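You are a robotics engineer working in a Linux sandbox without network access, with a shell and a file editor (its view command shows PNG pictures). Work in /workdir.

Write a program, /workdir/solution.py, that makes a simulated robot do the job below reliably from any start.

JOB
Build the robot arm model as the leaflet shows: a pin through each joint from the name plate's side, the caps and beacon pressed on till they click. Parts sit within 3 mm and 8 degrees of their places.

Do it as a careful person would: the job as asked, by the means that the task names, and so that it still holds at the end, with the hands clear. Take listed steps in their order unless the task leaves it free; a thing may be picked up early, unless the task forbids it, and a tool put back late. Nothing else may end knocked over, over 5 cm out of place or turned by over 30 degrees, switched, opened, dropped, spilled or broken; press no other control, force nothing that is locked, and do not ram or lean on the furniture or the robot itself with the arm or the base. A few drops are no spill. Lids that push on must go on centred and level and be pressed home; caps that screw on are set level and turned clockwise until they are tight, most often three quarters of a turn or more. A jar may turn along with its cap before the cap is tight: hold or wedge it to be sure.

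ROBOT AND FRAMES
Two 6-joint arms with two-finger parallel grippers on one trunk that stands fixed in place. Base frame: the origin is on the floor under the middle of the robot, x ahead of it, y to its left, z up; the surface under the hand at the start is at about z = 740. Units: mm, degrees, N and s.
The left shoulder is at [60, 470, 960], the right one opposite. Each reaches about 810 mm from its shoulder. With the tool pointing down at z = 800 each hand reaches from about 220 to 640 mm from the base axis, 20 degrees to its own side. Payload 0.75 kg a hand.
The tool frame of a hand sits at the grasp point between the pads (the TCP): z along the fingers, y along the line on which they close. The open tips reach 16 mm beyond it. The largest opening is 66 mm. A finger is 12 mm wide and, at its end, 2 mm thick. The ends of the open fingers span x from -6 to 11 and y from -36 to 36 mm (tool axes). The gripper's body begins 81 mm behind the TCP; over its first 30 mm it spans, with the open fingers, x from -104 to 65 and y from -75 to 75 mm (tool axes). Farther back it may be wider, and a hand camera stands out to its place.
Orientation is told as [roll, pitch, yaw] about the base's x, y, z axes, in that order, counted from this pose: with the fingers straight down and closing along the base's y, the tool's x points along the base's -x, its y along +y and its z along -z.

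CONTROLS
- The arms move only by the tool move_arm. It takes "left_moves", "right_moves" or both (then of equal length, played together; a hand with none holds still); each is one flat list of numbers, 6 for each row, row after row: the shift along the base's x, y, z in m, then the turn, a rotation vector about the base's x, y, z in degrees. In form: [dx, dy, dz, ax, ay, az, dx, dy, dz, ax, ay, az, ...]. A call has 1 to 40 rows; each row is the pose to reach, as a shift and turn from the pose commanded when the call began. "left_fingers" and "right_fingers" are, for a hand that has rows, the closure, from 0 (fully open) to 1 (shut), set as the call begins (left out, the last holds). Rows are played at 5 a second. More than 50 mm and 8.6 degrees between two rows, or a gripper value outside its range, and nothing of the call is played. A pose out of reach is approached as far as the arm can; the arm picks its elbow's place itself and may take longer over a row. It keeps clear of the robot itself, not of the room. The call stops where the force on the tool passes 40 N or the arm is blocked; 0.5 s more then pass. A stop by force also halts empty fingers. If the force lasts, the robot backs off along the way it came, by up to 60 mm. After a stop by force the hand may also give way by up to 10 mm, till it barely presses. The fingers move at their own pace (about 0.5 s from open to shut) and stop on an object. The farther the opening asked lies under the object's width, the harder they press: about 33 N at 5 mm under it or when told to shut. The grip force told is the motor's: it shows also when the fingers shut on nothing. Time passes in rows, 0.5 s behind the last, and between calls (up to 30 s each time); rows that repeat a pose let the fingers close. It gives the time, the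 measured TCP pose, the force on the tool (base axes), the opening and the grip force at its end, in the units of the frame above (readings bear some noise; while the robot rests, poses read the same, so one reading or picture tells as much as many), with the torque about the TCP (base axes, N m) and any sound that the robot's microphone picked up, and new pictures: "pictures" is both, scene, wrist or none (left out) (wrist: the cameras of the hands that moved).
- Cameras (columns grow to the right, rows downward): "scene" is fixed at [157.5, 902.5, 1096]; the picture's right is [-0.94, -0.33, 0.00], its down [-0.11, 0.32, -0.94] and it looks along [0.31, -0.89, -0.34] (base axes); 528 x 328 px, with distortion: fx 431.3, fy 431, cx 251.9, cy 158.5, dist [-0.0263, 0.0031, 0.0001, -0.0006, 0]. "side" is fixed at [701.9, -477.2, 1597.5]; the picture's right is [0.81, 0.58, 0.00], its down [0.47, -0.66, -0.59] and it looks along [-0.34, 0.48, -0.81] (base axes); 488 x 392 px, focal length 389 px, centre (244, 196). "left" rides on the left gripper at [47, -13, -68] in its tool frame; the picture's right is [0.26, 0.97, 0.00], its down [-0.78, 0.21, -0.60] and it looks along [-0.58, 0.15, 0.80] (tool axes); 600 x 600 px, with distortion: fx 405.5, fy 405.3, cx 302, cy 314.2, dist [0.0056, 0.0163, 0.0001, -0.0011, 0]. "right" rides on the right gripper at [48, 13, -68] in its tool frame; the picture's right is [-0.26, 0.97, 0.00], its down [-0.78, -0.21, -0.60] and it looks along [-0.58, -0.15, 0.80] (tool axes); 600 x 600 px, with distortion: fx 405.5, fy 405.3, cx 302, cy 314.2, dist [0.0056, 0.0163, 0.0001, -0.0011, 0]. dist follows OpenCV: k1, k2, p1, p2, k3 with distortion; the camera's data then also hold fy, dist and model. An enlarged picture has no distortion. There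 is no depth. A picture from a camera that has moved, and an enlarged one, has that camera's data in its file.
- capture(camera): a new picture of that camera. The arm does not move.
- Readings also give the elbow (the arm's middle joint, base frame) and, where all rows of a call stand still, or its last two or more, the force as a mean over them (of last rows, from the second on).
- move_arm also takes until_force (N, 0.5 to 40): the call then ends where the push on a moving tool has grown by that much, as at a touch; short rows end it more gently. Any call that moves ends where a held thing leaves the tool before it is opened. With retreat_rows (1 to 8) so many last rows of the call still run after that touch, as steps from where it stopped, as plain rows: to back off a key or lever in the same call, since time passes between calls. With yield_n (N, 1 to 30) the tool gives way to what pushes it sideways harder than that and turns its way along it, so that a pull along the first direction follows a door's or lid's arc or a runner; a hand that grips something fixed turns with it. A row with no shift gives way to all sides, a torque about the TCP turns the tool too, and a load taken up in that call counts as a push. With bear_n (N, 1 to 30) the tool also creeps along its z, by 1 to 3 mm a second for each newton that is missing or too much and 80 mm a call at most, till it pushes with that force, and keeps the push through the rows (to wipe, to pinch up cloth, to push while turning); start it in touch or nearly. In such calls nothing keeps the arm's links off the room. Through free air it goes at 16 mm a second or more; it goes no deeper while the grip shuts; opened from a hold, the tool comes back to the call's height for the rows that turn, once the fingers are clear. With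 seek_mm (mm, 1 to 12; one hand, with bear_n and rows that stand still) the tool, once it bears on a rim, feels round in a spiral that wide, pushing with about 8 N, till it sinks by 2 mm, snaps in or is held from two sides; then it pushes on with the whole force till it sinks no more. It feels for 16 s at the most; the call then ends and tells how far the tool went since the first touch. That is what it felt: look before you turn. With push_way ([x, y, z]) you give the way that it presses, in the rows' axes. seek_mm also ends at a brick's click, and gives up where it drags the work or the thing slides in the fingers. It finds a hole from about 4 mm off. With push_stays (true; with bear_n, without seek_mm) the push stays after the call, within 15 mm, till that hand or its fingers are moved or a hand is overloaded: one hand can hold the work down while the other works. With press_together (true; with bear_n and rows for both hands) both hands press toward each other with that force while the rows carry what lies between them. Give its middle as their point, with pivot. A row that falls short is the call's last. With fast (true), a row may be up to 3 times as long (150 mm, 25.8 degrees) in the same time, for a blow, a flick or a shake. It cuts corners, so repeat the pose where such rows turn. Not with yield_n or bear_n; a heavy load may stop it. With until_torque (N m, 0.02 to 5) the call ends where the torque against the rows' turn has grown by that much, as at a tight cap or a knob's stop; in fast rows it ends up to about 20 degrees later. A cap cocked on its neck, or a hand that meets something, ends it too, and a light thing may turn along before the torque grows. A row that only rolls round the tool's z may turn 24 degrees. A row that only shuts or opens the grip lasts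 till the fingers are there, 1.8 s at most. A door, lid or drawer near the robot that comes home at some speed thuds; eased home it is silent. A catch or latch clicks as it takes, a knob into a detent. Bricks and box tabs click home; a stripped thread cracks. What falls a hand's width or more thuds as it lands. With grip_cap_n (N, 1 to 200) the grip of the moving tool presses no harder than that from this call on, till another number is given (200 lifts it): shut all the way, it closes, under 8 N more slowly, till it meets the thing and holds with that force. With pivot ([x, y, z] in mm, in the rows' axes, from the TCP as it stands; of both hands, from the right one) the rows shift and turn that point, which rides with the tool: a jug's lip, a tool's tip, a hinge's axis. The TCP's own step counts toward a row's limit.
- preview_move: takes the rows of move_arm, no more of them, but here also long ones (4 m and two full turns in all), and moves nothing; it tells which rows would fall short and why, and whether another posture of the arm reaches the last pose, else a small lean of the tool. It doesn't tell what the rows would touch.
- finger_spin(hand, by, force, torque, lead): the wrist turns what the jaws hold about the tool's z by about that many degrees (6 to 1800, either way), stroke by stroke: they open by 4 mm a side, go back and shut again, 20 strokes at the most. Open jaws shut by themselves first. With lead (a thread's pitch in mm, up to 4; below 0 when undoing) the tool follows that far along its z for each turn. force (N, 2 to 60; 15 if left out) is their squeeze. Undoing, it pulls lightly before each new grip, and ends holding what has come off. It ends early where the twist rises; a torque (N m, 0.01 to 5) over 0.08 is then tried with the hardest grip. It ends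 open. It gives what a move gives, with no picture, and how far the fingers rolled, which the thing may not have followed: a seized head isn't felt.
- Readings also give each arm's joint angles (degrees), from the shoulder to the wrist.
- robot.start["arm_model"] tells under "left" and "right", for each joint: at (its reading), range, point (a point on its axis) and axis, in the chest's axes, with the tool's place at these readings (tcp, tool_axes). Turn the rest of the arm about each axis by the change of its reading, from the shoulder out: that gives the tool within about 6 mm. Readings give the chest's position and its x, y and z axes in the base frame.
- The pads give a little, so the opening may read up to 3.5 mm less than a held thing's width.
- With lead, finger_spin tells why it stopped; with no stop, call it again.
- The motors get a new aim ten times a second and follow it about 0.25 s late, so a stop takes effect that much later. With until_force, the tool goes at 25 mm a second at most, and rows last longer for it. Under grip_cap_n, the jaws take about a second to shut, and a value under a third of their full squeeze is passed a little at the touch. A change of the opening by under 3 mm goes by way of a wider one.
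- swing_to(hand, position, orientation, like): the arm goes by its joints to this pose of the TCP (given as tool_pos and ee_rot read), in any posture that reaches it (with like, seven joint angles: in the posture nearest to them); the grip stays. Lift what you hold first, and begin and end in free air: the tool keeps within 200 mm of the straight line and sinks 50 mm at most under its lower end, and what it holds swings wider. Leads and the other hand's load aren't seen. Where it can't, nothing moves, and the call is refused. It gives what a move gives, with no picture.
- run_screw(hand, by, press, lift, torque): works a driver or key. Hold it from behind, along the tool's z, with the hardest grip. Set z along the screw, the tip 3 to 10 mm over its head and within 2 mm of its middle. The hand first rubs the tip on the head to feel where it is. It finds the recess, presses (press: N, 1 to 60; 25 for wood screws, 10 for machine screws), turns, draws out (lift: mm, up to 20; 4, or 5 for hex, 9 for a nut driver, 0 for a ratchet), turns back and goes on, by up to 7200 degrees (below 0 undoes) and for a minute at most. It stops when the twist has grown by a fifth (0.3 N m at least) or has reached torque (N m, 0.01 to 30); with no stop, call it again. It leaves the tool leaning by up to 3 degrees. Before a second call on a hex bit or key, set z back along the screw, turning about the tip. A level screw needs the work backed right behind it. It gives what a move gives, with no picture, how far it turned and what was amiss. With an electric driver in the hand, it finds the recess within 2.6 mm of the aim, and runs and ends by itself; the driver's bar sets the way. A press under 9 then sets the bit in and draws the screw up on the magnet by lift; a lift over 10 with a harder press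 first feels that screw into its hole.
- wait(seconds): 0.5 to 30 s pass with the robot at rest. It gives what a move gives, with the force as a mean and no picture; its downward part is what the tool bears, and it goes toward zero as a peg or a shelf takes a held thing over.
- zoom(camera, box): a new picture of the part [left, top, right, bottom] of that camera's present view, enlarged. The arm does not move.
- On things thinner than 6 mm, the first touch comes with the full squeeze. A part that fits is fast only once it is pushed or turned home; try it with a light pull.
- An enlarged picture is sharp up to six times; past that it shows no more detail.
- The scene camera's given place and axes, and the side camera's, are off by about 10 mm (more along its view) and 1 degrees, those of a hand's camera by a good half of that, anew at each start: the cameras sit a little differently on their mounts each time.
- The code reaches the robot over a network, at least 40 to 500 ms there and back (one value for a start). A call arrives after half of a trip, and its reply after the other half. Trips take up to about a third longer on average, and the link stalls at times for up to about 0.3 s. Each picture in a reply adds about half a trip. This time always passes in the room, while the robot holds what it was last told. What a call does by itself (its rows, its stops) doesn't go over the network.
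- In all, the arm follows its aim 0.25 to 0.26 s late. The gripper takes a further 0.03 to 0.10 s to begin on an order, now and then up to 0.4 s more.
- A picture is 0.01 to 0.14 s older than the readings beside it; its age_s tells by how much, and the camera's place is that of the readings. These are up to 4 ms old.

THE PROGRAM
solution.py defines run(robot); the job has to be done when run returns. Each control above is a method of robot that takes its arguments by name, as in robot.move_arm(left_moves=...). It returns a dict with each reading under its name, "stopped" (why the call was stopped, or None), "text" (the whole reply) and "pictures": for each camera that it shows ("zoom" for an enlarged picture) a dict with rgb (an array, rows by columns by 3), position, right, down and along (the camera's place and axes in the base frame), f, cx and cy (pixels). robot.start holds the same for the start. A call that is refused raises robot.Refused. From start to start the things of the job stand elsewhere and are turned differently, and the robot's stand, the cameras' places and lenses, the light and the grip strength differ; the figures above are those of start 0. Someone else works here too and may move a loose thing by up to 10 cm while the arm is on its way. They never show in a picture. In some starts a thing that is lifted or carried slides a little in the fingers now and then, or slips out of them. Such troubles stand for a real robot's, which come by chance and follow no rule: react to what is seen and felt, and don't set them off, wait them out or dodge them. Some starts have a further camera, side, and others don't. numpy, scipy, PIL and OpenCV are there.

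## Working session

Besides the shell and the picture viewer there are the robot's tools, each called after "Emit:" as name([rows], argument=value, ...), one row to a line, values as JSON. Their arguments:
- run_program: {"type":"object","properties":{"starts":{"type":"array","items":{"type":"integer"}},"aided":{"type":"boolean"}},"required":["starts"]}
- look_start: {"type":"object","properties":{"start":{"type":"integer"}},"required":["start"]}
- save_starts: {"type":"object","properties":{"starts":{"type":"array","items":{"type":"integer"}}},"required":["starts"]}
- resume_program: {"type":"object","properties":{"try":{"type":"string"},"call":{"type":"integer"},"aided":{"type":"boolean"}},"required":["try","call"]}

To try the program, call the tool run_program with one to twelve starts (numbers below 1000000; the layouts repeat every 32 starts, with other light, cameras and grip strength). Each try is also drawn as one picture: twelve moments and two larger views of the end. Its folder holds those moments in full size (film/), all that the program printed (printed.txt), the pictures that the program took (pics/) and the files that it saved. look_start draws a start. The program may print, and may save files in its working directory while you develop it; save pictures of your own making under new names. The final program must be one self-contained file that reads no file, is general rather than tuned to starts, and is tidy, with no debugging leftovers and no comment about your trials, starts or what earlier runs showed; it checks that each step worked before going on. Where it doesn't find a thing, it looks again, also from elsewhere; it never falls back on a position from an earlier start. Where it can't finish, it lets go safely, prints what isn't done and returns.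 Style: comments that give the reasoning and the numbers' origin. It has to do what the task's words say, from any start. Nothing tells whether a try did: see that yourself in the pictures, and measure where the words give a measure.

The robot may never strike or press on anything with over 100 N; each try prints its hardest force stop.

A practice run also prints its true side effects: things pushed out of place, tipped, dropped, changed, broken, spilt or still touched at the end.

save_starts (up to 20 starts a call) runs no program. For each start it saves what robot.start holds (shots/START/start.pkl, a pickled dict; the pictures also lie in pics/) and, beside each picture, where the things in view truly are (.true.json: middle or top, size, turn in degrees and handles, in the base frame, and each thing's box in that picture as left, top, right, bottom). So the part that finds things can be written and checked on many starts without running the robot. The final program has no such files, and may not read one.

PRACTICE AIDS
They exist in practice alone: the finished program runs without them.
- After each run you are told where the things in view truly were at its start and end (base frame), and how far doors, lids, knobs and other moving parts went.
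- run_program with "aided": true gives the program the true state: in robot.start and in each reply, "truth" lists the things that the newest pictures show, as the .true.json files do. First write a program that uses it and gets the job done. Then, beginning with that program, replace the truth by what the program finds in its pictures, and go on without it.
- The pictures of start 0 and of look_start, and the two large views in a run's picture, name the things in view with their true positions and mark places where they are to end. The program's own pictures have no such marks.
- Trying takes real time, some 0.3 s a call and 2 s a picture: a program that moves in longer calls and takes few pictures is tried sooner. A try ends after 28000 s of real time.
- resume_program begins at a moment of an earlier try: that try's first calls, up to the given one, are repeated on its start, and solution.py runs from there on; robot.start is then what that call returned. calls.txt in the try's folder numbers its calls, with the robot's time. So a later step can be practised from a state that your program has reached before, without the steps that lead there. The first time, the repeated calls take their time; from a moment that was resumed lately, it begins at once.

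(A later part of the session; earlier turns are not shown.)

Emit:
run_program(starts=[87,90,91,94,95,85,69,72,74,65,68,83])

```text
start 87: the program ran to its end; ended at 1389 s after 690 calls; force stops 0; side effects: none; picture: runs/042_start87/film.png
truly, at the start (base frame, mm): model base middle [359.0, -51.0, 760.0], turned -40.0 degrees; pale green base ring middle [626.0, 242.0, 745.0], turned -91.0 degrees; green shoulder middle [632.0, 130.0, 769.0], turned 176.0 degrees; model motor middle [583.0, 35.0, 754.0], turned 154.0 degrees; cream upper arm middle [565.0, 411.0, 747.0], turned -56.0 degrees; green forearm middle [379.0, 288.0, 765.0], turned -158.0 degrees; steel counterweight middle [656.0, -380.0, 747.0], turned -178.0 degrees; cream gripper head middle [366.0, 168.0, 753.0], turned -180.0 degrees; orange finger middle [476.0, 128.0, 774.0], turned -88.0 degrees; orange finger middle [529.0, 130.0, 774.0], turned -88.0 degrees; black joint pin middle [383.0, -236.0, 757.0], turned -87.0 degrees; black joint pin middle [385.0, -284.0, 757.0], turned -87.0 degrees; black joint pin middle [388.0, -332.0, 757.0], turned -87.0 degrees; yellow cube middle [532.0, 20.0, 751.0], turned -124.0 degrees; green name plate middle [414.0, -384.0, 761.0], turned 3.0 degrees; blue pin cap middle [440.0, -233.0, 757.0], turned -87.0 degrees
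truly, at the end (base frame, mm): model base middle [367.0, -26.0, 760.0], turned -99.0 degrees; pale green base ring middle [381.0, 7.0, 759.0], turned 113.0 degrees; green shoulder middle [383.0, 21.0, 793.0], turned -99.0 degrees; model motor middle [387.0, 47.0, 795.0], turned 53.0 degrees; cream upper arm middle [382.0, 16.0, 850.0], turned -99.0 degrees; green forearm middle [380.0, 0.0, 895.0], turned -99.0 degrees; steel counterweight middle [388.0, 60.0, 921.0], turned -167.0 degrees; cream gripper head middle [367.0, -85.0, 889.0], turned -99.0 degrees; orange finger middle [367.0, -91.0, 882.0], turned -99.0 degrees; orange finger middle [363.0, -113.0, 880.0], turned -98.0 degrees; black joint pin middle [370.0, -62.0, 887.0], turned -99.0 degrees; black joint pin middle [382.0, 25.0, 896.0], turned -99.0 degrees; black joint pin middle [379.0, 7.0, 803.0], turned -99.0 degrees; yellow cube middle [363.0, -100.0, 765.0], turned 171.0 degrees; green name plate middle [325.0, -46.0, 769.0], turned -100.0 degrees; blue pin cap middle [390.0, -65.0, 887.0], turned -99.0 degrees

start 90: the program ran to its end; ended at 1626 s after 753 calls; force stops 0; side effects: none; picture: runs/042_start90/film.png
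truly, at the start (base frame, mm): model base middle [571.0, -119.0, 760.0], turned -32.0 degrees; pale green base ring middle [707.0, 224.0, 745.0], turned -66.0 degrees; green shoulder middle [667.0, 88.0, 769.0], turned 95.0 degrees; model motor middle [631.0, -360.0, 754.0], turned 82.0 degrees; cream upper arm middle [359.0, 191.0, 747.0], turned 84.0 degrees; green forearm middle [373.0, -54.0, 761.0], turned -149.0 degrees; steel counterweight middle [634.0, -487.0, 747.0], turned 180.0 degrees; cream gripper head middle [535.0, 209.0, 759.0], turned 26.0 degrees; orange finger middle [535.0, 88.0, 774.0], turned -90.0 degrees; orange finger middle [588.0, 88.0, 774.0], turned -90.0 degrees; black joint pin middle [494.0, -273.0, 757.0], turned -89.0 degrees; black joint pin middle [495.0, -321.0, 757.0], turned -89.0 degrees; black joint pin middle [496.0, -369.0, 757.0], turned -89.0 degrees; yellow cube middle [599.0, 31.0, 751.0], turned -174.0 degrees; green name plate middle [522.0, -422.0, 761.0], turned 1.0 degrees; blue pin cap middle [550.0, -271.0, 757.0], turned -89.0 degrees
truly, at the end (base frame, mm): model base middle [371.0, 2.0, 760.0], turned -103.0 degrees; pale green base ring middle [387.0, 34.0, 759.0], turned -5.0 degrees; green shoulder middle [390.0, 47.0, 793.0], turned -103.0 degrees; model motor middle [396.0, 73.0, 795.0], turned -142.0 degrees; cream upper arm middle [388.0, 42.0, 850.0], turned -103.0 degrees; green forearm middle [385.0, 27.0, 895.0], turned -103.0 degrees; steel counterweight middle [398.0, 85.0, 921.0], turned -119.0 degrees; cream gripper head middle [366.0, -57.0, 889.0], turned -103.0 degrees; orange finger middle [365.0, -64.0, 882.0], turned -103.0 degrees; orange finger middle [360.0, -85.0, 880.0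], turned -103.0 degrees; black joint pin middle [371.0, -34.0, 887.0], turned -103.0 degrees; black joint pin middle [390.0, 51.0, 896.0], turned -103.0 degrees; black joint pin middle [385.0, 34.0, 803.0], turned -103.0 degrees; yellow cube middle [362.0, -73.0, 765.0], turned 78.0 degrees; green name plate middle [328.0, -16.0, 769.0], turned 77.0 degrees; blue pin cap middle [391.0, -39.0, 887.0], turned -103.0 degrees

start 91: the program ran to its end; ended at 1670 s after 706 calls; force stops 0; side effects: none; picture: runs/042_start91/film.png
truly, at the start (base frame, mm): model base middle [495.0, -6.0, 760.0], turned -163.0 degrees; pale green base ring middle [478.0, 461.0, 745.0], turned 94.0 degrees; green shoulder middle [756.0, 291.0, 769.0], turned 90.0 degrees; model motor middle [635.0, -225.0, 754.0], turned -96.0 degrees; cream upper arm middle [290.0, 263.0, 747.0], turned 23.0 degrees; green forearm middle [536.0, 207.0, 764.0], turned 16.0 degrees; steel counterweight middle [725.0, -415.0, 747.0], turned -157.0 degrees; cream gripper head middle [544.0, 383.0, 760.0], turned -141.0 degrees; orange finger middle [485.0, 138.0, 774.0], turned -90.0 degrees; orange finger middle [538.0, 138.0, 774.0], turned -90.0 degrees; black joint pin middle [462.0, -206.0, 757.0], turned -74.0 degrees; black joint pin middle [475.0, -252.0, 757.0], turned -74.0 degrees; black joint pin middle [489.0, -298.0, 757.0], turned -74.0 degrees; yellow cube middle [645.0, -118.0, 751.0], turned 63.0 degrees; green name plate middle [528.0, -343.0, 761.0], turned 16.0 degrees; blue pin cap middle [516.0, -190.0, 757.0], turned -74.0 degrees
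truly, at the end (base frame, mm): model base middle [372.0, -13.0, 760.0], turned -102.0 degrees; pale green base ring middle [387.0, 18.0, 759.0], turned 113.0 degrees; green shoulder middle [390.0, 33.0, 793.0], turned -101.0 degrees; model motor middle [395.0, 59.0, 795.0], turned -13.0 degrees; cream upper arm middle [389.0, 28.0, 850.0], turned 79.0 degrees; green forearm middle [386.0, 12.0, 895.0], turned -101.0 degrees; steel counterweight middle [397.0, 71.0, 921.0], turned -62.0 degrees; cream gripper head middle [370.0, -72.0, 889.0], turned -101.0 degrees; orange finger middle [368.0, -79.0, 882.0], turned -101.0 degrees; orange finger middle [364.0, -100.0, 880.0], turned -101.0 degrees; black joint pin middle [373.0, -49.0, 887.0], turned -101.0 degrees; black joint pin middle [389.0, 37.0, 896.0], turned -101.0 degrees; black joint pin middle [385.0, 19.0, 803.0], turned -101.0 degrees; yellow cube middle [364.0, -87.0, 765.0], turned 168.0 degrees; green name plate middle [329.0, -31.0, 769.0], turned 78.0 degrees; blue pin cap middle [393.0, -53.0, 887.0], turned -101.0 degrees

start 94: the program ran to its end; ended at 1480 s after 726 calls; force stops 0; side effects: none; picture: runs/042_start94/film.png
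truly, at the start (base frame, mm): model base middle [502.0, -48.0, 760.0], turned -87.0 degrees; pale green base ring middle [599.0, 296.0, 745.0], turned -119.0 degrees; green shoulder middle [617.0, 66.0, 769.0], turned 179.0 degrees; model motor middle [372.0, -28.0, 754.0], turned 63.0 degrees; cream upper arm middle [375.0, 198.0, 753.0], turned 99.0 degrees; green forearm middle [709.0, 325.0, 761.0], turned 6.0 degrees; steel counterweight middle [452.0, 84.0, 747.0], turned -79.0 degrees; cream gripper head middle [531.0, 159.0, 755.0], turned -135.0 degrees; orange finger middle [427.0, 145.0, 774.0], turned -92.0 degrees; orange finger middle [480.0, 144.0, 774.0], turned -92.0 degrees; black joint pin middle [445.0, -266.0, 757.0], turned -75.0 degrees; black joint pin middle [458.0, -312.0, 757.0], turned -75.0 degrees; black joint pin middle [470.0, -358.0, 757.0], turned -75.0 degrees; yellow cube middle [381.0, -164.0, 751.0], turned 14.0 degrees; green name plate middle [507.0, -404.0, 761.0], turned 15.0 degrees; blue pin cap middle [500.0, -251.0, 757.0], turned -75.0 degrees
truly, at the end (base frame, mm): model base middle [384.0, -24.0, 760.0], turned -102.0 degrees; pale green base ring middle [399.0, 8.0, 759.0], turned -146.0 degrees; green shoulder middle [401.0, 22.0, 793.0], turned -101.0 degrees; model motor middle [406.0, 49.0, 795.0], turned -69.0 degrees; cream upper arm middle [400.0, 17.0, 850.0], turned -101.0 degrees; green forearm middle [397.0, 2.0, 895.0], turned -101.0 degrees; steel counterweight middle [408.0, 60.0, 921.0], turned -93.0 degrees; cream gripper head middle [382.0, -83.0, 889.0], turned -101.0 degrees; orange finger middle [380.0, -90.0, 882.0], turned -100.0 degrees; orange finger middle [377.0, -111.0, 880.0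], turned -101.0 degrees; black joint pin middle [385.0, -60.0, 887.0], turned -101.0 degrees; black joint pin middle [401.0, 26.0, 896.0], turned -101.0 degrees; black joint pin middle [397.0, 8.0, 803.0], turned -101.0 degrees; yellow cube middle [377.0, -98.0, 765.0], turned -12.0 degrees; green name plate middle [341.0, -43.0, 769.0], turned 78.0 degrees; blue pin cap middle [405.0, -64.0, 887.0], turned -101.0 degrees

start 95: the program ran to its end; ended at 1548 s after 748 calls; force stops 0; side effects: none; picture: runs/042_start95/film.png
truly, at the start (base frame, mm): model base middle [442.0, 20.0, 760.0], turned 172.0 degrees; pale green base ring middle [748.0, 303.0, 745.0], turned 9.0 degrees; green shoulder middle [655.0, -16.0, 769.0], turned -53.0 degrees; model motor middle [328.0, -91.0, 754.0], turned -33.0 degrees; cream upper arm middle [613.0, 377.0, 751.0], turned 179.0 degrees; green forearm middle [298.0, 201.0, 761.0], turned -16.0 degrees; steel counterweight middle [449.0, -88.0, 747.0], turned 80.0 degrees; cream gripper head middle [712.0, 153.0, 753.0], turned -78.0 degrees; orange finger middle [564.0, 129.0, 774.0], turned -91.0 degrees; orange finger middle [617.0, 128.0, 774.0], turned -91.0 degrees; black joint pin middle [398.0, -256.0, 757.0], turned -70.0 degrees; black joint pin middle [415.0, -301.0, 757.0], turned -70.0 degrees; black joint pin middle [432.0, -346.0, 757.0], turned -70.0 degrees; yellow cube middle [627.0, -169.0, 751.0], turned -115.0 degrees; green name plate middle [474.0, -388.0, 761.0], turned 20.0 degrees; blue pin cap middle [451.0, -236.0, 757.0], turned -70.0 degrees
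truly, at the end (base frame, mm): model base middle [368.0, -13.0, 760.0], turned -102.0 degrees; pale green base ring middle [383.0, 19.0, 759.0], turned -93.0 degrees; green shoulder middle [385.0, 34.0, 793.0], turned -100.0 degrees; model motor middle [390.0, 60.0, 795.0], turned -56.0 degrees; cream upper arm middle [384.0, 28.0, 850.0], turned -100.0 degrees; green forearm middle [382.0, 13.0, 895.0], turned -100.0 degrees; steel counterweight middle [392.0, 72.0, 921.0], turned 86.0 degrees; cream gripper head middle [366.0, -72.0, 889.0], turned -100.0 degrees; orange finger middle [365.0, -78.0, 882.0], turned -100.0 degrees; orange finger middle [361.0, -100.0, 880.0], turned -100.0 degrees; black joint pin middle [369.0, -49.0, 887.0], turned -100.0 degrees; black joint pin middle [385.0, 37.0, 896.0], turned -100.0 degrees; black joint pin middle [381.0, 20.0, 803.0], turned -100.0 degrees; yellow cube middle [361.0, -87.0, 765.0], turned -12.0 degrees; green name plate middle [325.0, -31.0, 769.0], turned 79.0 degrees; blue pin cap middle [390.0, -53.0, 887.0], turned -100.0 degrees

start 85: the program ran to its end; ended at 1582 s after 760 calls; force stops 0; side effects: none; picture: runs/042_start85/film.png
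truly, at the start (base frame, mm): model base middle [409.0, 9.0, 760.0], turned 13.0 degrees; pale green base ring middle [651.0, 288.0, 745.0], turned 145.0 degrees; green shoulder middle [620.0, -2.0, 769.0], turned 22.0 degrees; model motor middle [483.0, -140.0, 754.0], turned 59.0 degrees; cream upper arm middle [637.0, 103.0, 747.0], turned 158.0 degrees; green forearm middle [295.0, 250.0, 761.0], turned 81.0 degrees; steel counterweight middle [569.0, -187.0, 747.0], turned 43.0 degrees; cream gripper head middle [634.0, 208.0, 753.0], turned 10.0 degrees; orange finger middle [475.0, 162.0, 774.0], turned -88.0 degrees; orange finger middle [528.0, 163.0, 774.0], turned -88.0 degrees; black joint pin middle [431.0, -222.0, 757.0], turned -83.0 degrees; black joint pin middle [437.0, -270.0, 757.0], turned -83.0 degrees; black joint pin middle [443.0, -317.0, 757.0], turned -83.0 degrees; yellow cube middle [634.0, -243.0, 751.0], turned 7.0 degrees; green name plate middle [474.0, -368.0, 761.0], turned 7.0 degrees; blue pin cap middle [487.0, -215.0, 757.0], turned -83.0 degrees
truly, at the end (base frame, mm): model base middle [376.0, -13.0, 760.0], turned -100.0 degrees; pale green base ring middle [390.0, 20.0, 759.0], turned 44.0 degrees; green shoulder middle [393.0, 34.0, 793.0], turned -99.0 degrees; model motor middle [397.0, 60.0, 795.0], turned -7.0 degrees; cream upper arm middle [392.0, 29.0, 850.0], turned 81.0 degrees; green forearm middle [390.0, 13.0, 895.0], turned -99.0 degrees; steel counterweight middle [399.0, 73.0, 921.0], turned 18.0 degrees; cream gripper head middle [376.0, -72.0, 889.0], turned -99.0 degrees; orange finger middle [375.0, -78.0, 882.0], turned -99.0 degrees; orange finger middle [372.0, -100.0, 880.0], turned -99.0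 degrees; black joint pin middle [379.0, -49.0, 887.0], turned -99.0 degrees; black joint pin middle [392.0, 38.0, 896.0], turned -99.0 degrees; black joint pin middle [389.0, 20.0, 803.0], turned -99.0 degrees; yellow cube middle [371.0, -87.0, 765.0], turned 169.0 degrees; green name plate middle [334.0, -33.0, 769.0], turned -101.0 degrees; blue pin cap middle [399.0, -52.0, 887.0], turned -99.0 degrees

start 69: the program ran to its end; ended at 1665 s after 668 calls; force stops 0; side effects: none; picture: runs/042_start69/film.png
truly, at the start (base frame, mm): model base middle [473.0, -26.0, 760.0], turned -93.0 degrees; pale green base ring middle [630.0, 279.0, 745.0], turned 20.0 degrees; green shoulder middle [351.0, 57.0, 769.0], turned 46.0 degrees; model motor middle [317.0, -337.0, 754.0], turned 0.0 degrees; cream upper arm middle [604.0, 21.0, 747.0], turned 164.0 degrees; green forearm middle [382.0, 292.0, 761.0], turned -77.0 degrees; steel counterweight middle [559.0, -133.0, 747.0], turned -76.0 degrees; cream gripper head middle [613.0, 296.0, 753.0], turned 121.0 degrees; orange finger middle [482.0, 155.0, 774.0], turned -93.0 degrees; orange finger middle [535.0, 153.0, 774.0], turned -93.0 degrees; black joint pin middle [523.0, -210.0, 757.0], turned -102.0 degrees; black joint pin middle [513.0, -257.0, 757.0], turned -102.0 degrees; black joint pin middle [504.0, -304.0, 757.0], turned -102.0 degrees; yellow cube middle [658.0, -178.0, 751.0], turned 114.0 degrees; green name plate middle [517.0, -362.0, 761.0], turned -12.0 degrees; blue pin cap middle [579.0, -221.0, 757.0], turned -102.0 degrees
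truly, at the end (base frame, mm): model base middle [385.0, -11.0, 760.0], turned -100.0 degrees; pale green base ring middle [400.0, 22.0, 759.0], turned -79.0 degrees; green shoulder middle [402.0, 36.0, 793.0], turned -99.0 degrees; model motor middle [406.0, 62.0, 795.0], turned -109.0 degrees; cream upper arm middle [401.0, 30.0, 850.0], turned -99.0 degrees; green forearm middle [399.0, 15.0, 895.0], turned -99.0 degrees; steel counterweight middle [408.0, 74.0, 921.0], turned -6.0 degrees; cream gripper head middle [385.0, -70.0, 889.0], turned -99.0 degrees; orange finger middle [384.0, -77.0, 882.0], turned -99.0 degrees; orange finger middle [381.0, -98.0, 880.0], turned -99.0 degrees; black joint pin middle [387.0, -47.0, 887.0], turned -99.0 degrees; black joint pin middle [401.0, 39.0, 896.0], turned -99.0 degrees; black joint pin middle [398.0, 22.0, 803.0], turned -99.0 degrees; yellow cube middle [381.0, -85.0, 765.0], turned -100.0 degrees; green name plate middle [343.0, -31.0, 769.0], turned 80.0 degrees; blue pin cap middle [408.0, -50.0, 887.0], turned -99.0 degrees

start 72: the program ran to its end; ended at 1845 s after 805 calls; force stops 0; side effects: none; picture: runs/042_start72/film.png
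truly, at the start (base frame, mm): model base middle [521.0, -8.0, 760.0], turned 177.0 degrees; pale green base ring middle [325.0, 355.0, 745.0], turned 35.0 degrees; green shoulder middle [324.0, 81.0, 769.0], turned 90.0 degrees; model motor middle [509.0, -335.0, 754.0], turned -33.0 degrees; cream upper arm middle [282.0, 226.0, 747.0], turned -172.0 degrees; green forearm middle [704.0, 288.0, 761.0], turned 63.0 degrees; steel counterweight middle [559.0, -209.0, 747.0], turned -119.0 degrees; cream gripper head middle [649.0, 172.0, 753.0], turned 94.0 degrees; orange finger middle [483.0, 152.0, 774.0], turned -89.0 degrees; orange finger middle [536.0, 152.0, 774.0], turned -89.0 degrees; black joint pin middle [306.0, -251.0, 757.0], turned -61.0 degrees; black joint pin middle [329.0, -293.0, 757.0], turned -61.0 degrees; black joint pin middle [352.0, -335.0, 757.0], turned -61.0 degrees; yellow cube middle [539.0, -414.0, 751.0], turned 122.0 degrees; green name plate middle [400.0, -370.0, 761.0], turned 29.0 degrees; blue pin cap middle [355.0, -224.0, 757.0], turned -61.0 degrees
truly, at the end (base frame, mm): model base middle [392.0, -19.0, 760.0], turned -104.0 degrees; pale green base ring middle [408.0, 12.0, 759.0], turned 101.0 degrees; green shoulder middle [411.0, 27.0, 793.0], turned -103.0 degrees; model motor middle [418.0, 52.0, 795.0], turned 104.0 degrees; cream upper arm middle [410.0, 21.0, 850.0], turned -103.0 degrees; green forearm middle [407.0, 6.0, 895.0], turned -103.0 degrees; steel counterweight middle [421.0, 65.0, 921.0], turned -123.0 degrees; cream gripper head middle [387.0, -78.0, 889.0], turned -103.0 degrees; orange finger middle [385.0, -84.0, 882.0], turned -104.0 degrees; orange finger middle [380.0, -105.0,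 880.0], turned -102.0 degrees; black joint pin middle [391.0, -55.0, 887.0], turned -103.0 degrees; black joint pin middle [411.0, 30.0, 896.0], turned -103.0 degrees; black joint pin middle [407.0, 13.0, 803.0], turned -103.0 degrees; yellow cube middle [381.0, -93.0, 765.0], turned 76.0 degrees; green name plate middle [348.0, -36.0, 769.0], turned 76.0 degrees; blue pin cap middle [411.0, -60.0, 887.0], turned -103.0 degrees

start 74: the program ran to its end; ended at 1469 s after 714 calls; force stops 0; side effects: none; picture: runs/042_start74/film.png
truly, at the start (base frame, mm): model base middle [419.0, -38.0, 760.0], turned 158.0 degrees; pale green base ring middle [365.0, 279.0, 745.0], turned -59.0 degrees; green shoulder middle [655.0, 96.0, 769.0], turned 78.0 degrees; model motor middle [584.0, -18.0, 754.0], turned -13.0 degrees; cream upper arm middle [457.0, 127.0, 753.0], turned 20.0 degrees; green forearm middle [666.0, 355.0, 761.0], turned 99.0 degrees; steel counterweight middle [704.0, -301.0, 747.0], turned 162.0 degrees; cream gripper head middle [656.0, 235.0, 753.0], turned -16.0 degrees; orange finger middle [514.0, 148.0, 774.0], turned -90.0 degrees; orange finger middle [567.0, 148.0, 774.0], turned -90.0 degrees; black joint pin middle [546.0, -208.0, 757.0], turned -117.0 degrees; black joint pin middle [524.0, -251.0, 757.0], turned -117.0 degrees; black joint pin middle [502.0, -294.0, 757.0], turned -117.0 degrees; yellow cube middle [341.0, -234.0, 751.0], turned -61.0 degrees; green name plate middle [499.0, -353.0, 761.0], turned -27.0 degrees; blue pin cap middle [596.0, -234.0, 757.0], turned -117.0 degrees
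truly, at the end (base frame, mm): model base middle [372.0, -13.0, 760.0], turned -103.0 degrees; pale green base ring middle [388.0, 19.0, 759.0], turned 173.0 degrees; green shoulder middle [391.0, 33.0, 793.0], turned -102.0 degrees; model motor middle [396.0, 59.0, 795.0], turned 21.0 degrees; cream upper arm middle [390.0, 28.0, 850.0], turned 78.0 degrees; green forearm middle [387.0, 13.0, 895.0], turned -102.0 degrees; steel counterweight middle [399.0, 71.0, 921.0], turned -116.0 degrees; cream gripper head middle [370.0, -72.0, 889.0], turned -102.0 degrees; orange finger middle [368.0, -78.0, 882.0], turned -102.0 degrees; orange finger middle [364.0, -100.0, 880.0], turned -102.0 degrees; black joint pin middle [373.0, -49.0, 887.0], turned -102.0 degrees; black joint pin middle [391.0, 37.0, 896.0], turned -102.0 degrees; black joint pin middle [387.0, 20.0, 803.0], turned -102.0 degrees; yellow cube middle [364.0, -87.0, 765.0], turned -103.0 degrees; green name plate middle [329.0, -31.0, 769.0], turned -103.0 degrees; blue pin cap middle [393.0, -53.0, 887.0], turned -102.0 degrees

start 65: the program ran to its end; ended at 1659 s after 860 calls; force stops 0; side effects: none; picture: runs/042_start65/film.png
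truly, at the start (base frame, mm): model base middle [331.0, -27.0, 760.0], turned 57.0 degrees; pale green base ring middle [267.0, 161.0, 745.0], turned 71.0 degrees; green shoulder middle [493.0, -9.0, 769.0], turned 179.0 degrees; model motor middle [539.0, -343.0, 754.0], turned 82.0 degrees; cream upper arm middle [421.0, 286.0, 753.0], turned -109.0 degrees; green forearm middle [614.0, 206.0, 761.0], turned -86.0 degrees; steel counterweight middle [621.0, 57.0, 747.0], turned 124.0 degrees; cream gripper head middle [426.0, 437.0, 753.0], turned 127.0 degrees; orange finger middle [465.0, 144.0, 774.0], turned -91.0 degrees; orange finger middle [518.0, 143.0, 774.0], turned -91.0 degrees; black joint pin middle [384.0, -211.0, 757.0], turned -88.0 degrees; black joint pin middle [386.0, -259.0, 757.0], turned -88.0 degrees; black joint pin middle [388.0, -307.0, 757.0], turned -88.0 degrees; yellow cube middle [544.0, -118.0, 751.0], turned 131.0 degrees; green name plate middle [415.0, -360.0, 761.0], turned 2.0 degrees; blue pin cap middle [441.0, -209.0, 757.0], turned -88.0 degrees
truly, at the end (base frame, mm): model base middle [372.0, -22.0, 760.0], turned -103.0 degrees; pale green base ring middle [388.0, 10.0, 759.0], turned 119.0 degrees; green shoulder middle [390.0, 24.0, 793.0], turned -102.0 degrees; model motor middle [396.0, 50.0, 795.0], turned -29.0 degrees; cream upper arm middle [389.0, 19.0, 850.0], turned 78.0 degrees; green forearm middle [386.0, 4.0, 895.0], turned -102.0 degrees; steel counterweight middle [398.0, 62.0, 921.0], turned 47.0 degrees; cream gripper head middle [369.0, -81.0, 889.0], turned -102.0 degrees; orange finger middle [368.0, -87.0, 882.0], turned -102.0 degrees; orange finger middle [364.0, -109.0, 880.0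], turned -101.0 degrees; black joint pin middle [372.0, -58.0, 887.0], turned -102.0 degrees; black joint pin middle [390.0, 28.0, 896.0], turned -102.0 degrees; black joint pin middle [386.0, 11.0, 803.0], turned -102.0 degrees; yellow cube middle [363.0, -96.0, 765.0], turned -103.0 degrees; green name plate middle [329.0, -40.0, 769.0], turned 77.0 degrees; blue pin cap middle [393.0, -62.0, 887.0], turned -102.0 degrees

start 68: the program ran to its end; ended at 1478 s after 738 calls; force stops 0; side effects: none; picture: runs/042_start68/film.png
truly, at the start (base frame, mm): model base middle [520.0, -59.0, 760.0], turned -11.0 degrees; pale green base ring middle [712.0, 288.0, 745.0], turned 172.0 degrees; green shoulder middle [649.0, 122.0, 769.0], turned 108.0 degrees; model motor middle [657.0, -99.0, 754.0], turned 163.0 degrees; cream upper arm middle [306.0, 45.0, 747.0], turned -78.0 degrees; green forearm middle [518.0, 373.0, 763.0], turned -127.0 degrees; steel counterweight middle [739.0, -248.0, 747.0], turned 43.0 degrees; cream gripper head middle [389.0, 169.0, 753.0], turned -70.0 degrees; orange finger middle [485.0, 138.0, 774.0], turned -90.0 degrees; orange finger middle [538.0, 138.0, 774.0], turned -90.0 degrees; black joint pin middle [465.0, -232.0, 757.0], turned -93.0 degrees; black joint pin middle [463.0, -280.0, 757.0], turned -93.0 degrees; black joint pin middle [460.0, -328.0, 757.0], turned -93.0 degrees; yellow cube middle [547.0, 65.0, 751.0], turned -108.0 degrees; green name plate middle [482.0, -383.0, 761.0], turned -3.0 degrees; blue pin cap middle [521.0, -235.0, 757.0], turned -93.0 degrees
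truly, at the end (base frame, mm): model base middle [376.0, -13.0, 760.0], turned -98.0 degrees; pale green base ring middle [389.0, 20.0, 759.0], turned 106.0 degrees; green shoulder middle [390.0, 34.0, 793.0], turned -97.0 degrees; model motor middle [393.0, 61.0, 795.0], turned -155.0 degrees; cream upper arm middle [390.0, 29.0, 850.0], turned 83.0 degrees; green forearm middle [388.0, 13.0, 895.0], turned -97.0 degrees; steel counterweight middle [395.0, 73.0, 921.0], turned 116.0 degrees; cream gripper head middle [378.0, -72.0, 889.0], turned -97.0 degrees; orange finger middle [377.0, -79.0, 882.0], turned -97.0 degrees; orange finger middle [374.0, -101.0, 880.0], turned -97.0 degrees; black joint pin middle [379.0, -49.0, 887.0], turned -97.0 degrees; black joint pin middle [390.0, 38.0, 896.0], turned -97.0 degrees; black joint pin middle [387.0, 20.0, 803.0], turned -97.0 degrees; yellow cube middle [373.0, -87.0, 765.0], turned 172.0 degrees; green name plate middle [335.0, -34.0, 769.0], turned 82.0 degrees; blue pin cap middle [400.0, -51.0, 887.0], turned -97.0 degrees

start 83: the program ran to its end; ended at 2108 s after 831 calls; force stops 0; side effects: none; picture: runs/042_start83/film.png
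truly, at the start (base frame, mm): model base middle [435.0, -41.0, 760.0], turned -6.0 degrees; pale green base ring middle [640.0, 189.0, 745.0], turned -122.0 degrees; green shoulder middle [595.0, -189.0, 769.0], turned 91.0 degrees; model motor middle [717.0, -367.0, 754.0], turned -149.0 degrees; cream upper arm middle [652.0, 303.0, 747.0], turned -47.0 degrees; green forearm middle [401.0, 363.0, 761.0], turned 4.0 degrees; steel counterweight middle [674.0, -509.0, 747.0], turned -95.0 degrees; cream gripper head middle [711.0, 167.0, 753.0], turned 22.0 degrees; orange finger middle [471.0, 75.0, 774.0], turned -90.0 degrees; orange finger middle [524.0, 75.0, 774.0], turned -90.0 degrees; black joint pin middle [416.0, -198.0, 757.0], turned -97.0 degrees; black joint pin middle [410.0, -246.0, 757.0], turned -97.0 degrees; black joint pin middle [404.0, -293.0, 757.0], turned -97.0 degrees; yellow cube middle [668.0, -145.0, 751.0], turned 175.0 degrees; green name plate middle [421.0, -350.0, 761.0], turned -7.0 degrees; blue pin cap middle [472.0, -205.0, 757.0], turned -97.0 degrees
truly, at the end (base frame, mm): model base middle [368.0, -49.0, 760.0], turned -111.0 degrees; pale green base ring middle [388.0, -19.0, 759.0], turned 156.0 degrees; green shoulder middle [393.0, -6.0, 793.0], turned -110.0 degrees; model motor middle [402.0, 19.0, 795.0], turned -89.0 degrees; cream upper arm middle [391.0, -11.0, 850.0], turned 70.0 degrees; green forearm middle [386.0, -26.0, 895.0], turned -110.0 degrees; steel counterweight middle [407.0, 31.0, 921.0], turned 35.0 degrees; cream gripper head middle [357.0, -107.0, 889.0], turned -110.0 degrees; orange finger middle [355.0, -113.0, 882.0], turned 70.0 degrees; orange finger middle [347.0, -133.0,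 880.0], turned 70.0 degrees; black joint pin middle [364.0, -85.0, 887.0], turned -110.0 degrees; black joint pin middle [393.0, -2.0, 896.0], turned -110.0 degrees; black joint pin middle [387.0, -19.0, 803.0], turned -110.0 degrees; yellow cube middle [349.0, -121.0, 765.0], turned 159.0 degrees; green name plate middle [323.0, -60.0, 769.0], turned 69.0 degrees; blue pin cap middle [383.0, -92.0, 887.0], turned -110.0 degrees
```

```bash
cd /workdir; dev/sm 042 | cut -c1-220; for d in runs/042_*; do echo $d $(tail -2 $d/log.txt | head -1 | cut -c1-60); done
```

```text
== 042_start65 848 1625s CHECKPOINT base cpu 218 1
274 STUCK;289 STUCK;307 STUCK;336 shoulder pin does not sit right;456 STUCK;506 STUCK;535 counterweight is not where it was;619 STUCK;637 STUCK;799 STUCK;
== 042_start68 726 1444s CHECKPOINT base cpu 208 1
40 aside upper arm right 0.0;278 STUCK;688 STUCK;
== 042_start69 656 1626s CHECKPOINT base cpu 169 1
40 aside shoulder left 0.0;83 aside gripper head left 0.0;
== 042_start72 793 1801s CHECKPOINT base cpu 207 1
202 left arm was stopped: stopped in row 9 (left hand): the held thing;274 STUCK;292 STUCK;737 STUCK;749 STUCK;
== 042_start74 702 1436s CHECKPOINT base cpu 189 1
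125 aside shoulder left 12;626 STUCK;
== 042_start83 819 2067s CHECKPOINT base cpu 271 1
109 aside cube right 12;460 aside gripper head left 12;612 left arm cannot go straight there;612 left arm cannot go straight there;782 beacon does not sit right;
== 042_start85 748 1548s CHECKPOINT base cpu 195 1
45 base is not where it was;221 aside upper arm left 12;552 STUCK;600 STUCK;
== 042_start87 678 1354s CHECKPOINT base cpu 180 1
487 STUCK;636 STUCK;
== 042_start90 741 1592s CHECKPOINT base cpu 204 1
40 aside forearm right 0.0;118 aside cube right 12;165 aside shoulder left 12;679 STUCK;
== 042_start91 694 1632s CHECKPOINT base cpu 188 1
440 gripper head is not where it was;
== 042_start94 714 1446s CHECKPOINT base cpu 189 1
40 aside motor left 0.0;520 STUCK;673 STUCK;
== 042_start95 736 1513s CHECKPOINT base cpu 191 1
40 aside motor right 0.0;141 aside shoulder right 12;338 left arm was stopped: stopped in row 12 (left hand): the held thin;465 STUCK;487 aside gripper head left 12;695 STUCK;
runs/042_start65 860 1659s DONE
runs/042_start68 738 1478s DONE
runs/042_start69 668 1665s DONE
runs/042_start72 805 1844s DONE
runs/042_start74 714 1469s DONE
runs/042_start83 831 2108s DONE
runs/042_start85 760 1582s DONE
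runs/042_start87 690 1389s DONE
runs/042_start90 753 1626s DONE
runs/042_start91 706 1670s DONE
runs/042_start94 726 1480s DONE
runs/042_start95 748 1548s DONE
```

View /workdir/runs/042_start83/film.png

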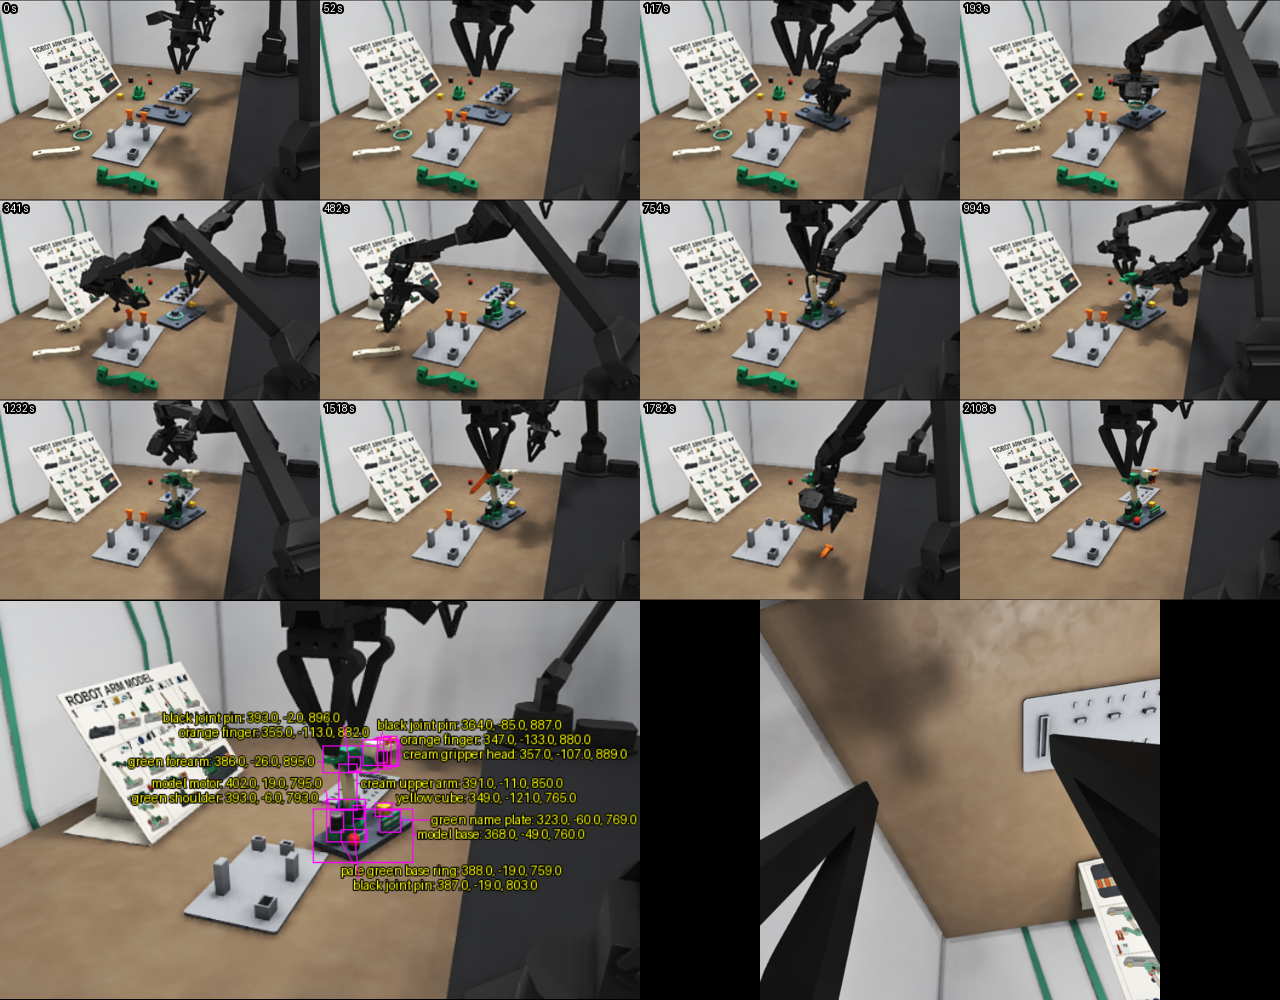

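```bash
cd /workdir && ls runs/042_start83; grep -v "   look" runs/042_start83/log.txt | awk '$1>=595 && $1<=831' | grep -v " sits " | cut -c1-150 | head -90
```

```text
calls.txt
ck
film
film.png
log.txt
ov
pics
printed.txt
replies.txt
sends.pkl
solution.py
597 1463s pinched 45.9
597 1463s pressed wrist cap 1
600 1468s CHECKPOINT inner finger cpu 175
600 1468s plan inner finger [5.6] [('left', 24, 40, 38)]
607 1490s grip inner finger [-0.7  1.5 -0.1 -0.1 -0.  -0.2] 22.9
612 1502s at [10.5  1.9 67.8] [ 1.4 -7.1  0. ] [-6.1  7.7 -1.3]
612 1502s TROUBLE the left arm cannot go straight there
612 1502s CHECKPOINT inner finger shaken cpu 179
612 1502s TROUBLE the left arm cannot go straight there
612 1502s CHECKPOINT inner finger shaken cpu 179
612 1502s locate base
625 1542s CHECKPOINT inner finger cpu 185
625 1542s plan inner finger [] []
634 1569s CHECKPOINT inner finger cpu 191
634 1569s locate inner finger
638 1578s found inner finger [283. 174. 750.] [-0.   1.   0.1]
638 1578s CHECKPOINT inner finger cpu 192
638 1578s plan inner finger [inf, inf, 6.2] [('left', 8, 17, 51), ('right', 24, 49, 3)]
646 1603s grip inner finger [ 0.3  2.2  0.1 -0.5  0.1 -0.1] 6.5
655 1624s grip inner finger [ 1.   0.2 -0.3 -0.3  0.3  0.2] 22.8
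663 1646s at [ 1.1 -1.4 68. ] [-1.4  0.1 -0.2] [-3.4 -4.1 -0.5]
666 1650s at [ 1.7 -0.3 50.8] [-0.3 -0.2  0.2] [ 0.5 -0.2  1.4]
669 1658s at [ 1.4  0.4 36.9] [ 0.2 -1.2 -0.3] [0.6 1.9 2.4]
672 1666s at [ 0.5  0.1 24.9] [ 0.4 -1.1  0.1] [-1.4 -0.4  1.7]
675 1674s at [ 1.6  0.8 11.9] [ 0.9 -2.3 -0.4] [2.6 1.4 2.5]
678 1682s at [2.1 0.8 1.7] [ 1.1 -3.  -0.9] [-3.  -2.3  0. ]
683 1692s CHECKPOINT outer finger cpu 208
683 1692s locate beacon
688 1708s CHECKPOINT outer finger cpu 209
688 1708s plan outer finger [inf, 19.4, inf] [('left', 24, 50, 37), ('right', 24, 27, 64)]
695 1743s grip outer finger [ 1.8 -0.9  1.3  0.3  0.1  0.1] 22.7
703 1764s CHECKPOINT outer finger cpu 226
703 1764s plan outer finger [8.1, 8.1, 7.5] [('left', 14, 4, 38), ('right', 24, 62, 6)]
709 1791s grip outer finger [-1.   0.6  0.3  0.2 -0.1 -0.2] 13.0
720 1815s grip outer finger [-0.6  0.8 -0.3  0.1 -0.3 -0.1] 22.9
728 1840s stray gripper head 38 [-2.5  0.4 -0.1  0.  -0.2 -0. ]
728 1840s stray outer finger 6 [-0.6  1.6  1.6  4.8 -4.1 -0.1]
728 1840s at [ 4.8  2.7 68.6] [ 4.3 -4.3  0.1] [-2.  -4.1 -0.9]
731 1844s at [-0.8 -4.3 52.4] [-4.9  4.2 -0.3] [5.1 5.6 0.2]
734 1848s at [ 1.5 -1.3 50.6] [-0.1  0.1  0. ] [-4.5 -5.7 -1.8]
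737 1856s at [ 1.5  0.6 37.4] [-0.  -0.9  0.3] [0.7 1.6 2.6]
740 1865s at [ 1.2  0.8 24.2] [ 0.9 -1.4 -0. ] [-1.7 -3.4 -0.9]
743 1873s at [ 1.4  1.  11.4] [ 0.9 -1.7  0.1] [0.6 0.6 1. ]
746 1881s at [1.3 1.5 1.2] [ 1.2 -1.8  0.4] [-3.8 -4.5  0.7]
751 1890s CHECKPOINT beacon cpu 244
751 1890s plan beacon [2.9] [('right', 20, 36, 35)]
758 1918s grip beacon [ 0.2  0.7 -0.2 -0.1 -0.3 -0.4] 18.7
763 1934s at [ 1.1  6.6 19.2] [ 5.2 -0.1  0. ] [-2.1 -4.7  2.6]
766 1938s stray beacon 42 [-1.1 -0.3 -0.6  0.4  2.9  0.2]
766 1938s at [-3.5 -1.6 17.8] [-5.1  0.6  0. ] [ 4.3 13.  -2.4]
769 1942s at [-1.7  0.7 14.4] [-0.   5.4  0. ] [0.6 2.6 0.8]
772 1946s at [ 0.1 -0.6 14.3] [-0.3 -0.4 -0. ] [ -4.2 -12.5   1.1]
775 1954s at [-1.3  0.2  0.5] [ 0.7 -0.3 -0. ] [ 2.5 12.9  7.8]
776 1958s press 8 [-2.2  5.5 10.3] 1
777 1960s eased [-2.  -6.  -2.3]
782 1968s TROUBLE the beacon does not sit right
782 1968s CHECKPOINT name plate shaken cpu 259
782 1968s locate base
797 2012s CHECKPOINT name plate cpu 264
797 2012s plan name plate [1.8] [('right', 60, 35, 35)]
803 2031s grip name plate [ 1.1  0.2 -0.6  0.1 -0.3  0.1] 58.9
808 2046s at [-1.3 -0.8 17.7] [ 0.8 -0.   0.5] [-0.2 -1.7  2.5]
811 2050s at [ 0.5 -0.3 12.7] [ 0.2 -0.1  0.1] [0.9 1.5 1.7]
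814 2058s at [-0.4 -0.   0.4] [0.2 0.2 0.3] [-1.7 -3.3  3.1]
819 2067s CHECKPOINT base cpu 271
831 2108s DONE
831 2108s CHECKPOINT end cpu 276
```

```bash
cd /workdir && grep -v "   look" runs/042_start65/log.txt | awk '$1>=250 && $1<=400' | cut -c1-150 | head -70; for s in 72:175:203 95:305:339; do IFS=: read a b c <<< $s; echo; grep -v "   look" runs/042_start$a/log.txt | awk -v b=$b -v c=$c '$1>=b && $1<=c' | cut -c1-190; done
```

```text
250 487s at [ 0.1 -1.7 40.3] [-0.  -0.3 -0. ] [ 1.6  4.6 -2.3]
253 489s at [ 0.9 -1.9 39.8] [ 0.  -0.1 -0. ] [ 3.1  7.3 -2.6]
256 491s at [ 0.6 -1.6 39.7] [ 0.1 -0.   0. ] [ 3.6  7.3 -3.4]
259 493s at [-0.4  2.5 39.4] [-0.  -0.2 -0. ] [-0.5 -1.3 -2.5]
262 500s at [-0.8  0.6 27.6] [0.8 0.  0. ] [-3.7 -6.1  1.3]
265 506s at [-0.4 -0.1 16.9] [1.9 0.3 0. ] [-4.4 -9.5  1.6]
268 514s at [0.2 0.5 4.8] [2.3 0.1 0. ] [-4.7 -8.5  1.9]
271 518s at [-0.3  0.5  3.9] [2.5 0.4 0. ] [0.  2.  6.7]
274 522s stray shoulder pin 42 [-4.2 -4.3  0.3  0.6 -0.1 -0.3]
274 522s at [ 3.5 -3.4  2.6] [1.5 0.5 0. ] [ 4.2  9.5 -1.6]
274 522s STUCK
277 526s at [ 0.   0.8 56.6] [3.3 1.6 0. ] [ 3.4 10.  -2.2]
280 529s at [ 0.8 -0.2 39.5] [-0.  -0.1 -0. ] [-3.3 -8.9  2. ]
283 535s at [-1.4  0.  27.3] [ 0.5 -0.1  0. ] [-2.8 -6.2  0. ]
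286 542s at [ 0.6  0.4 16.5] [ 0.5 -0.3  0. ] [-1.8 -3.9  1.9]
289 549s stray shoulder pin 44 [-3.9 -4.1  0.2  0.9 -0.7 -0.6]
289 549s at [ 4. -3.  3.] [2.3 0.9 0. ] [ 2.   2.8 -2.2]
289 549s STUCK
292 553s at [ 0.3 -0.9 55.3] [0.9 0.2 0. ] [ 3.6  9.6 -2.4]
295 556s at [ 0.1 -0.3 40.3] [0.4 0.  0. ] [-4.1 -7.4  1. ]
298 562s at [-0.8 -1.3 28.7] [-0.4 -0.2 -0. ] [-2.7 -4.   1.7]
301 568s at [-0.8 -0.3 17.8] [-0.1  0.5  0. ] [-4.9 -9.2  1. ]
304 575s at [-0.3 -0.6  6.6] [-0.3  0.1 -0. ] [-3.8 -8.9  1.5]
307 579s stray shoulder pin 33 [ 1.8  1.  -0.3 -8.6  9.8 -0.8]
307 579s at [ 4.5 -4.5  2.7] [-9.2 -8.4 -0. ] [-4.3 -9.1  0.6]
307 579s STUCK
310 583s at [ 1.  -1.5 55.5] [-0.7 -2.4 -0. ] [ 3.7 10.3 -2.2]
313 586s at [ 0.4 -0.1 41.5] [-0.1  0.1  0. ] [ 2.4  7.3 -2.3]
316 592s at [-0.7 -0.  30.8] [0.3 0.2 0. ] [-3.1 -8.3  1.1]
319 599s at [ 0.5  0.6 21.5] [1.2 0.6 0. ] [-3.  -6.2  1. ]
322 605s at [-0.   0.2  9.2] [0.8 0.8 0. ] [-2.8 -5.3  0.3]
325 610s stray shoulder pin 44 [-3.8 -4.  -0.1  1.2  0.5  0.1]
325 610s at [ 2.5 -3.   4.6] [1.3 2.1 0. ] [-0.8 -2.6  1.8]
328 614s at [-3.2  2.6  3.9] [4.1 4.6 0. ] [-1.9  0.1  8.7]
331 618s at [-2.2  2.2  2.6] [0.6 2.3 0. ] [ 6.1 10.3 -1.3]
336 625s stray shoulder pin 30 [ 2.7 -2.8  0.7  8.8  2.3 -0.6]
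336 625s sits shoulder pin [ 2.7 -3.2  1.8  4.4  1.1  0. ]
336 625s TROUBLE the shoulder pin does not sit right
336 625s CHECKPOINT shoulder cap shaken cpu 84
336 625s locate base
351 656s sits ring [0. 0. 0. 0. 0. 0.]
351 656s sits cube [-0.   0.1  0.3  0.3  0.5 -0.3]
351 656s sits shoulder [ 0.3  0.1  0.6  0.6 -0.  -0.5]
351 656s sits motor [ 0.5  0.3 -0.1  0.1  0.5 -0. ]
351 656s sits upper arm [-1.1  0.7 -0.  -0.5 -1.3 -0.3]
351 656s sits shoulder pin [ 0.1 -0.4  1.7  1.6 -0.8 -0. ]
351 656s CHECKPOINT shoulder cap cpu 87
351 656s plan shoulder cap [2.1] [('right', 22, 14, 33)]
357 669s grip shoulder cap [ 0.1  0.5 -0.6  0.1  0.  -0. ] 21.2
362 681s at [-0.9  1.2 25.7] [ 0.6 -0.1  0. ] [-3.7 -4.3  0.8]
366 695s poke shoulder pin 1.7 48.9
369 698s at [-0.9  2.3 24.8] [1.  0.6 0. ] [-1.3 -0.5  1.1]
372 700s at [ 0.3  1.2 10.7] [-0.1 -0.1 -0. ] [ 5.3  4.3 -3.7]
375 706s at [-0.1  0.4  2.5] [-0.9 -0.5 -0. ] [ 5.1  4.2 -2.9]
381 716s sits shoulder cap [0.1 0.1 2.3 0.5 0.9 0. ]
381 716s CHECKPOINT shoulder cap cpu 95
388 733s pinched 45.6
388 733s pressed shoulder cap 1
391 738s CHECKPOINT forearm cpu 96
391 738s plan forearm [0.3] [('left', 26.8, 19, 10)]
398 755s grip forearm [ 1.2 -0.4  0.4  0.5  0.2 -0. ] 26.0

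178 389s at [-1.5 -1.  28.1] [ 0.1 -0.5  0. ] [-3.1 -3.1  1.4]
181 393s at [-0.6 -1.2 16.7] [-0.   0.1 -0. ] [ 9.1 12.6 -1.4]
184 401s at [-0.3  0.3  3. ] [ 0.   0.4 -0. ] [ -9.3 -12.5   0.6]
187 406s at [-0.5  0.2  0.1] [ 0.4  2.5 -0. ] [-3.6 -4.9  1.7]
192 415s sits motor [-0.1  0.3  0.4  0.2 -1.3  0. ]
192 415s CHECKPOINT upper arm cpu 45
192 415s plan upper arm [inf, inf, 6.0] [('left', 20.2, 6, 75), ('right', 22, 62, 40)]
199 440s grip upper arm [-0.2  0.7 -0.2  0.  -0.1 -0.1] 19.0
202 444s TROUBLE the left arm was stopped: stopped in row 9 (left hand): the held thing left the tool; the commanded pose is now the measured one
202 444s CHECKPOINT upper arm shaken cpu 51
202 444s CHECKPOINT upper arm cpu 51
202 444s locate upper arm

306 644s at [-1.5  0.8 25.6] [0.6 0.7 0. ] [-2.4 -2.2  1.2]
309 647s at [-0.7  0.6 12.1] [0.  0.1 0. ] [ 9.1  6.3 -1.8]
312 652s at [ 0.7 -0.2  1.7] [-0.3 -0.4 -0. ] [ 9.1  7.7 -3.5]
318 663s sits shoulder cap [ 0.1  0.3  1.5 -2.  -0.3 -0. ]
318 663s CHECKPOINT shoulder cap cpu 84
325 681s pinched 45.8
325 681s pressed shoulder cap 1
328 686s CHECKPOINT forearm cpu 85
328 686s plan forearm [0.2] [('left', 26.8, 10, 1)]
335 702s grip forearm [ 0.2  0.2  0.   0.2 -0.2 -0.1] 26.3
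338 707s TROUBLE the left arm was stopped: stopped in row 12 (left hand): the held thing left the tool; the commanded pose is now the measured one
338 707s CHECKPOINT forearm shaken cpu 87
338 707s CHECKPOINT forearm cpu 87
338 707s locate forearm
```

```bash
cd /workdir && awk '$1>=268 && $1<=274 || $1>=333 && $1<=336' runs/042_start65/log.txt | cut -c1-200;  awk '$1>=607 && $1<=612 || $1>=779 && $1<=797' runs/042_start83/log.txt | grep -v "sits [rcsmufgewio]" | cut -c1-220; dev/mo 042_start65 3 480 270 271 274 273 335 336
```

```text
268 514s    look l bas:69 upparm:85 *sho:72 *shopin:51 mot:78 cub:95
268 514s at [0.2 0.5 4.8] [2.3 0.1 0. ] [-4.7 -8.5  1.9]
270 518s    look r bas:62 *sho:71 *shopin:59 cub:86 wricap:75
271 518s    look l bas:67 upparm:87 *sho:73 *shopin:47 mot:78 cub:95
271 518s at [-0.3  0.5  3.9] [2.5 0.4 0. ] [0.  2.  6.7]
273 522s    look r bas:61 *sho:72 *shopin:47 mot:92 cub:89 wricap:68
274 522s    look l bas:67 upparm:87 *sho:68 *shopin:77 mot:75 cub:95
274 522s stray shoulder pin 42 [-4.2 -4.3  0.3  0.6 -0.1 -0.3]
274 522s at [ 3.5 -3.4  2.6] [1.5 0.5 0. ] [ 4.2  9.5 -1.6]
274 522s STUCK
335 625s    look r bas:67 upparm:67 sho:68 *shopin:63 mot:81 cub:87
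336 625s    look l bas:68 upparm:78 sho:74 *shopin:74 mot:79 cub:91
336 625s stray shoulder pin 30 [ 2.7 -2.8  0.7  8.8  2.3 -0.6]
336 625s sits shoulder pin [ 2.7 -3.2  1.8  4.4  1.1  0. ]
336 625s TROUBLE the shoulder pin does not sit right
336 625s CHECKPOINT shoulder cap shaken cpu 84
336 625s locate base
607 1490s grip inner finger [-0.7  1.5 -0.1 -0.1 -0.  -0.2] 22.9
611 1502s    look l bas:56 for:61 *grihea:81 *innfin:95 shopin:70 mot:29 cub:89 shocap:72 elbcap:88
612 1502s    look r fintra:59 bas:76 for:70 upparm:69 sho:68 *grihea:61 *innfin:59 mot:52 shocap:57 elbcap:77 wricap:83 cou:45
612 1502s at [10.5  1.9 67.8] [ 1.4 -7.1  0. ] [-6.1  7.7 -1.3]
612 1502s TROUBLE the left arm cannot go straight there
612 1502s CHECKPOINT inner finger shaken cpu 179
612 1502s TROUBLE the left arm cannot go straight there
612 1502s CHECKPOINT inner finger shaken cpu 179
612 1502s locate base
781 1968s    look r fintra:71 bas:73 sho:87 shopin:57 mot:71 *bea:81
782 1968s    look l bas:60 sho:66 mot:73 *bea:69
782 1968s sits beacon [-0.  -0.2  2.9 -0.3 -9.6 -0. ]
782 1968s TROUBLE the beacon does not sit right
782 1968s CHECKPOINT name plate shaken cpu 259
782 1968s locate base
785 1976s    look r for:79 sho:73 shopin:71 elbpin:72 wripin:76 mot:55 cou:59
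787 1982s    look r for:75 upparm:77 grihea:71 innfin:70 outfin:77 cub:74 shocap:83 elbcap:78 wricap:89 cou:60
789 1986s    look r *bas:62 for:79 sho:62 grihea:82 innfin:68 outfin:80 mot:48 shocap:78 elbcap:76 wricap:61 cou:55
791 1991s    look r *bas:67 for:86 upparm:78 sho:78 grihea:71 innfin:74 outfin:82 shopin:61 elbpin:80 wripin:84 mot:73 bea:47 cou:46
794 2002s    look l fintra:70 *bas:59 for:67 sho:69 grihea:63 shopin:65 elbpin:67 mot:64 bea:66 shocap:75 cou:62
797 2012s    look r *bas:69 for:64 grihea:66 innfin:66 outfin:64 cub:82 shocap:77 elbcap:73 wricap:83 cou:45
797 2012s sits beacon [ 0.1 -0.2  0.2  0.9 -5.4 -0. ]
797 2012s CHECKPOINT name plate cpu 264
797 2012s plan name plate [1.8] [('right', 60, 35, 35)]
```

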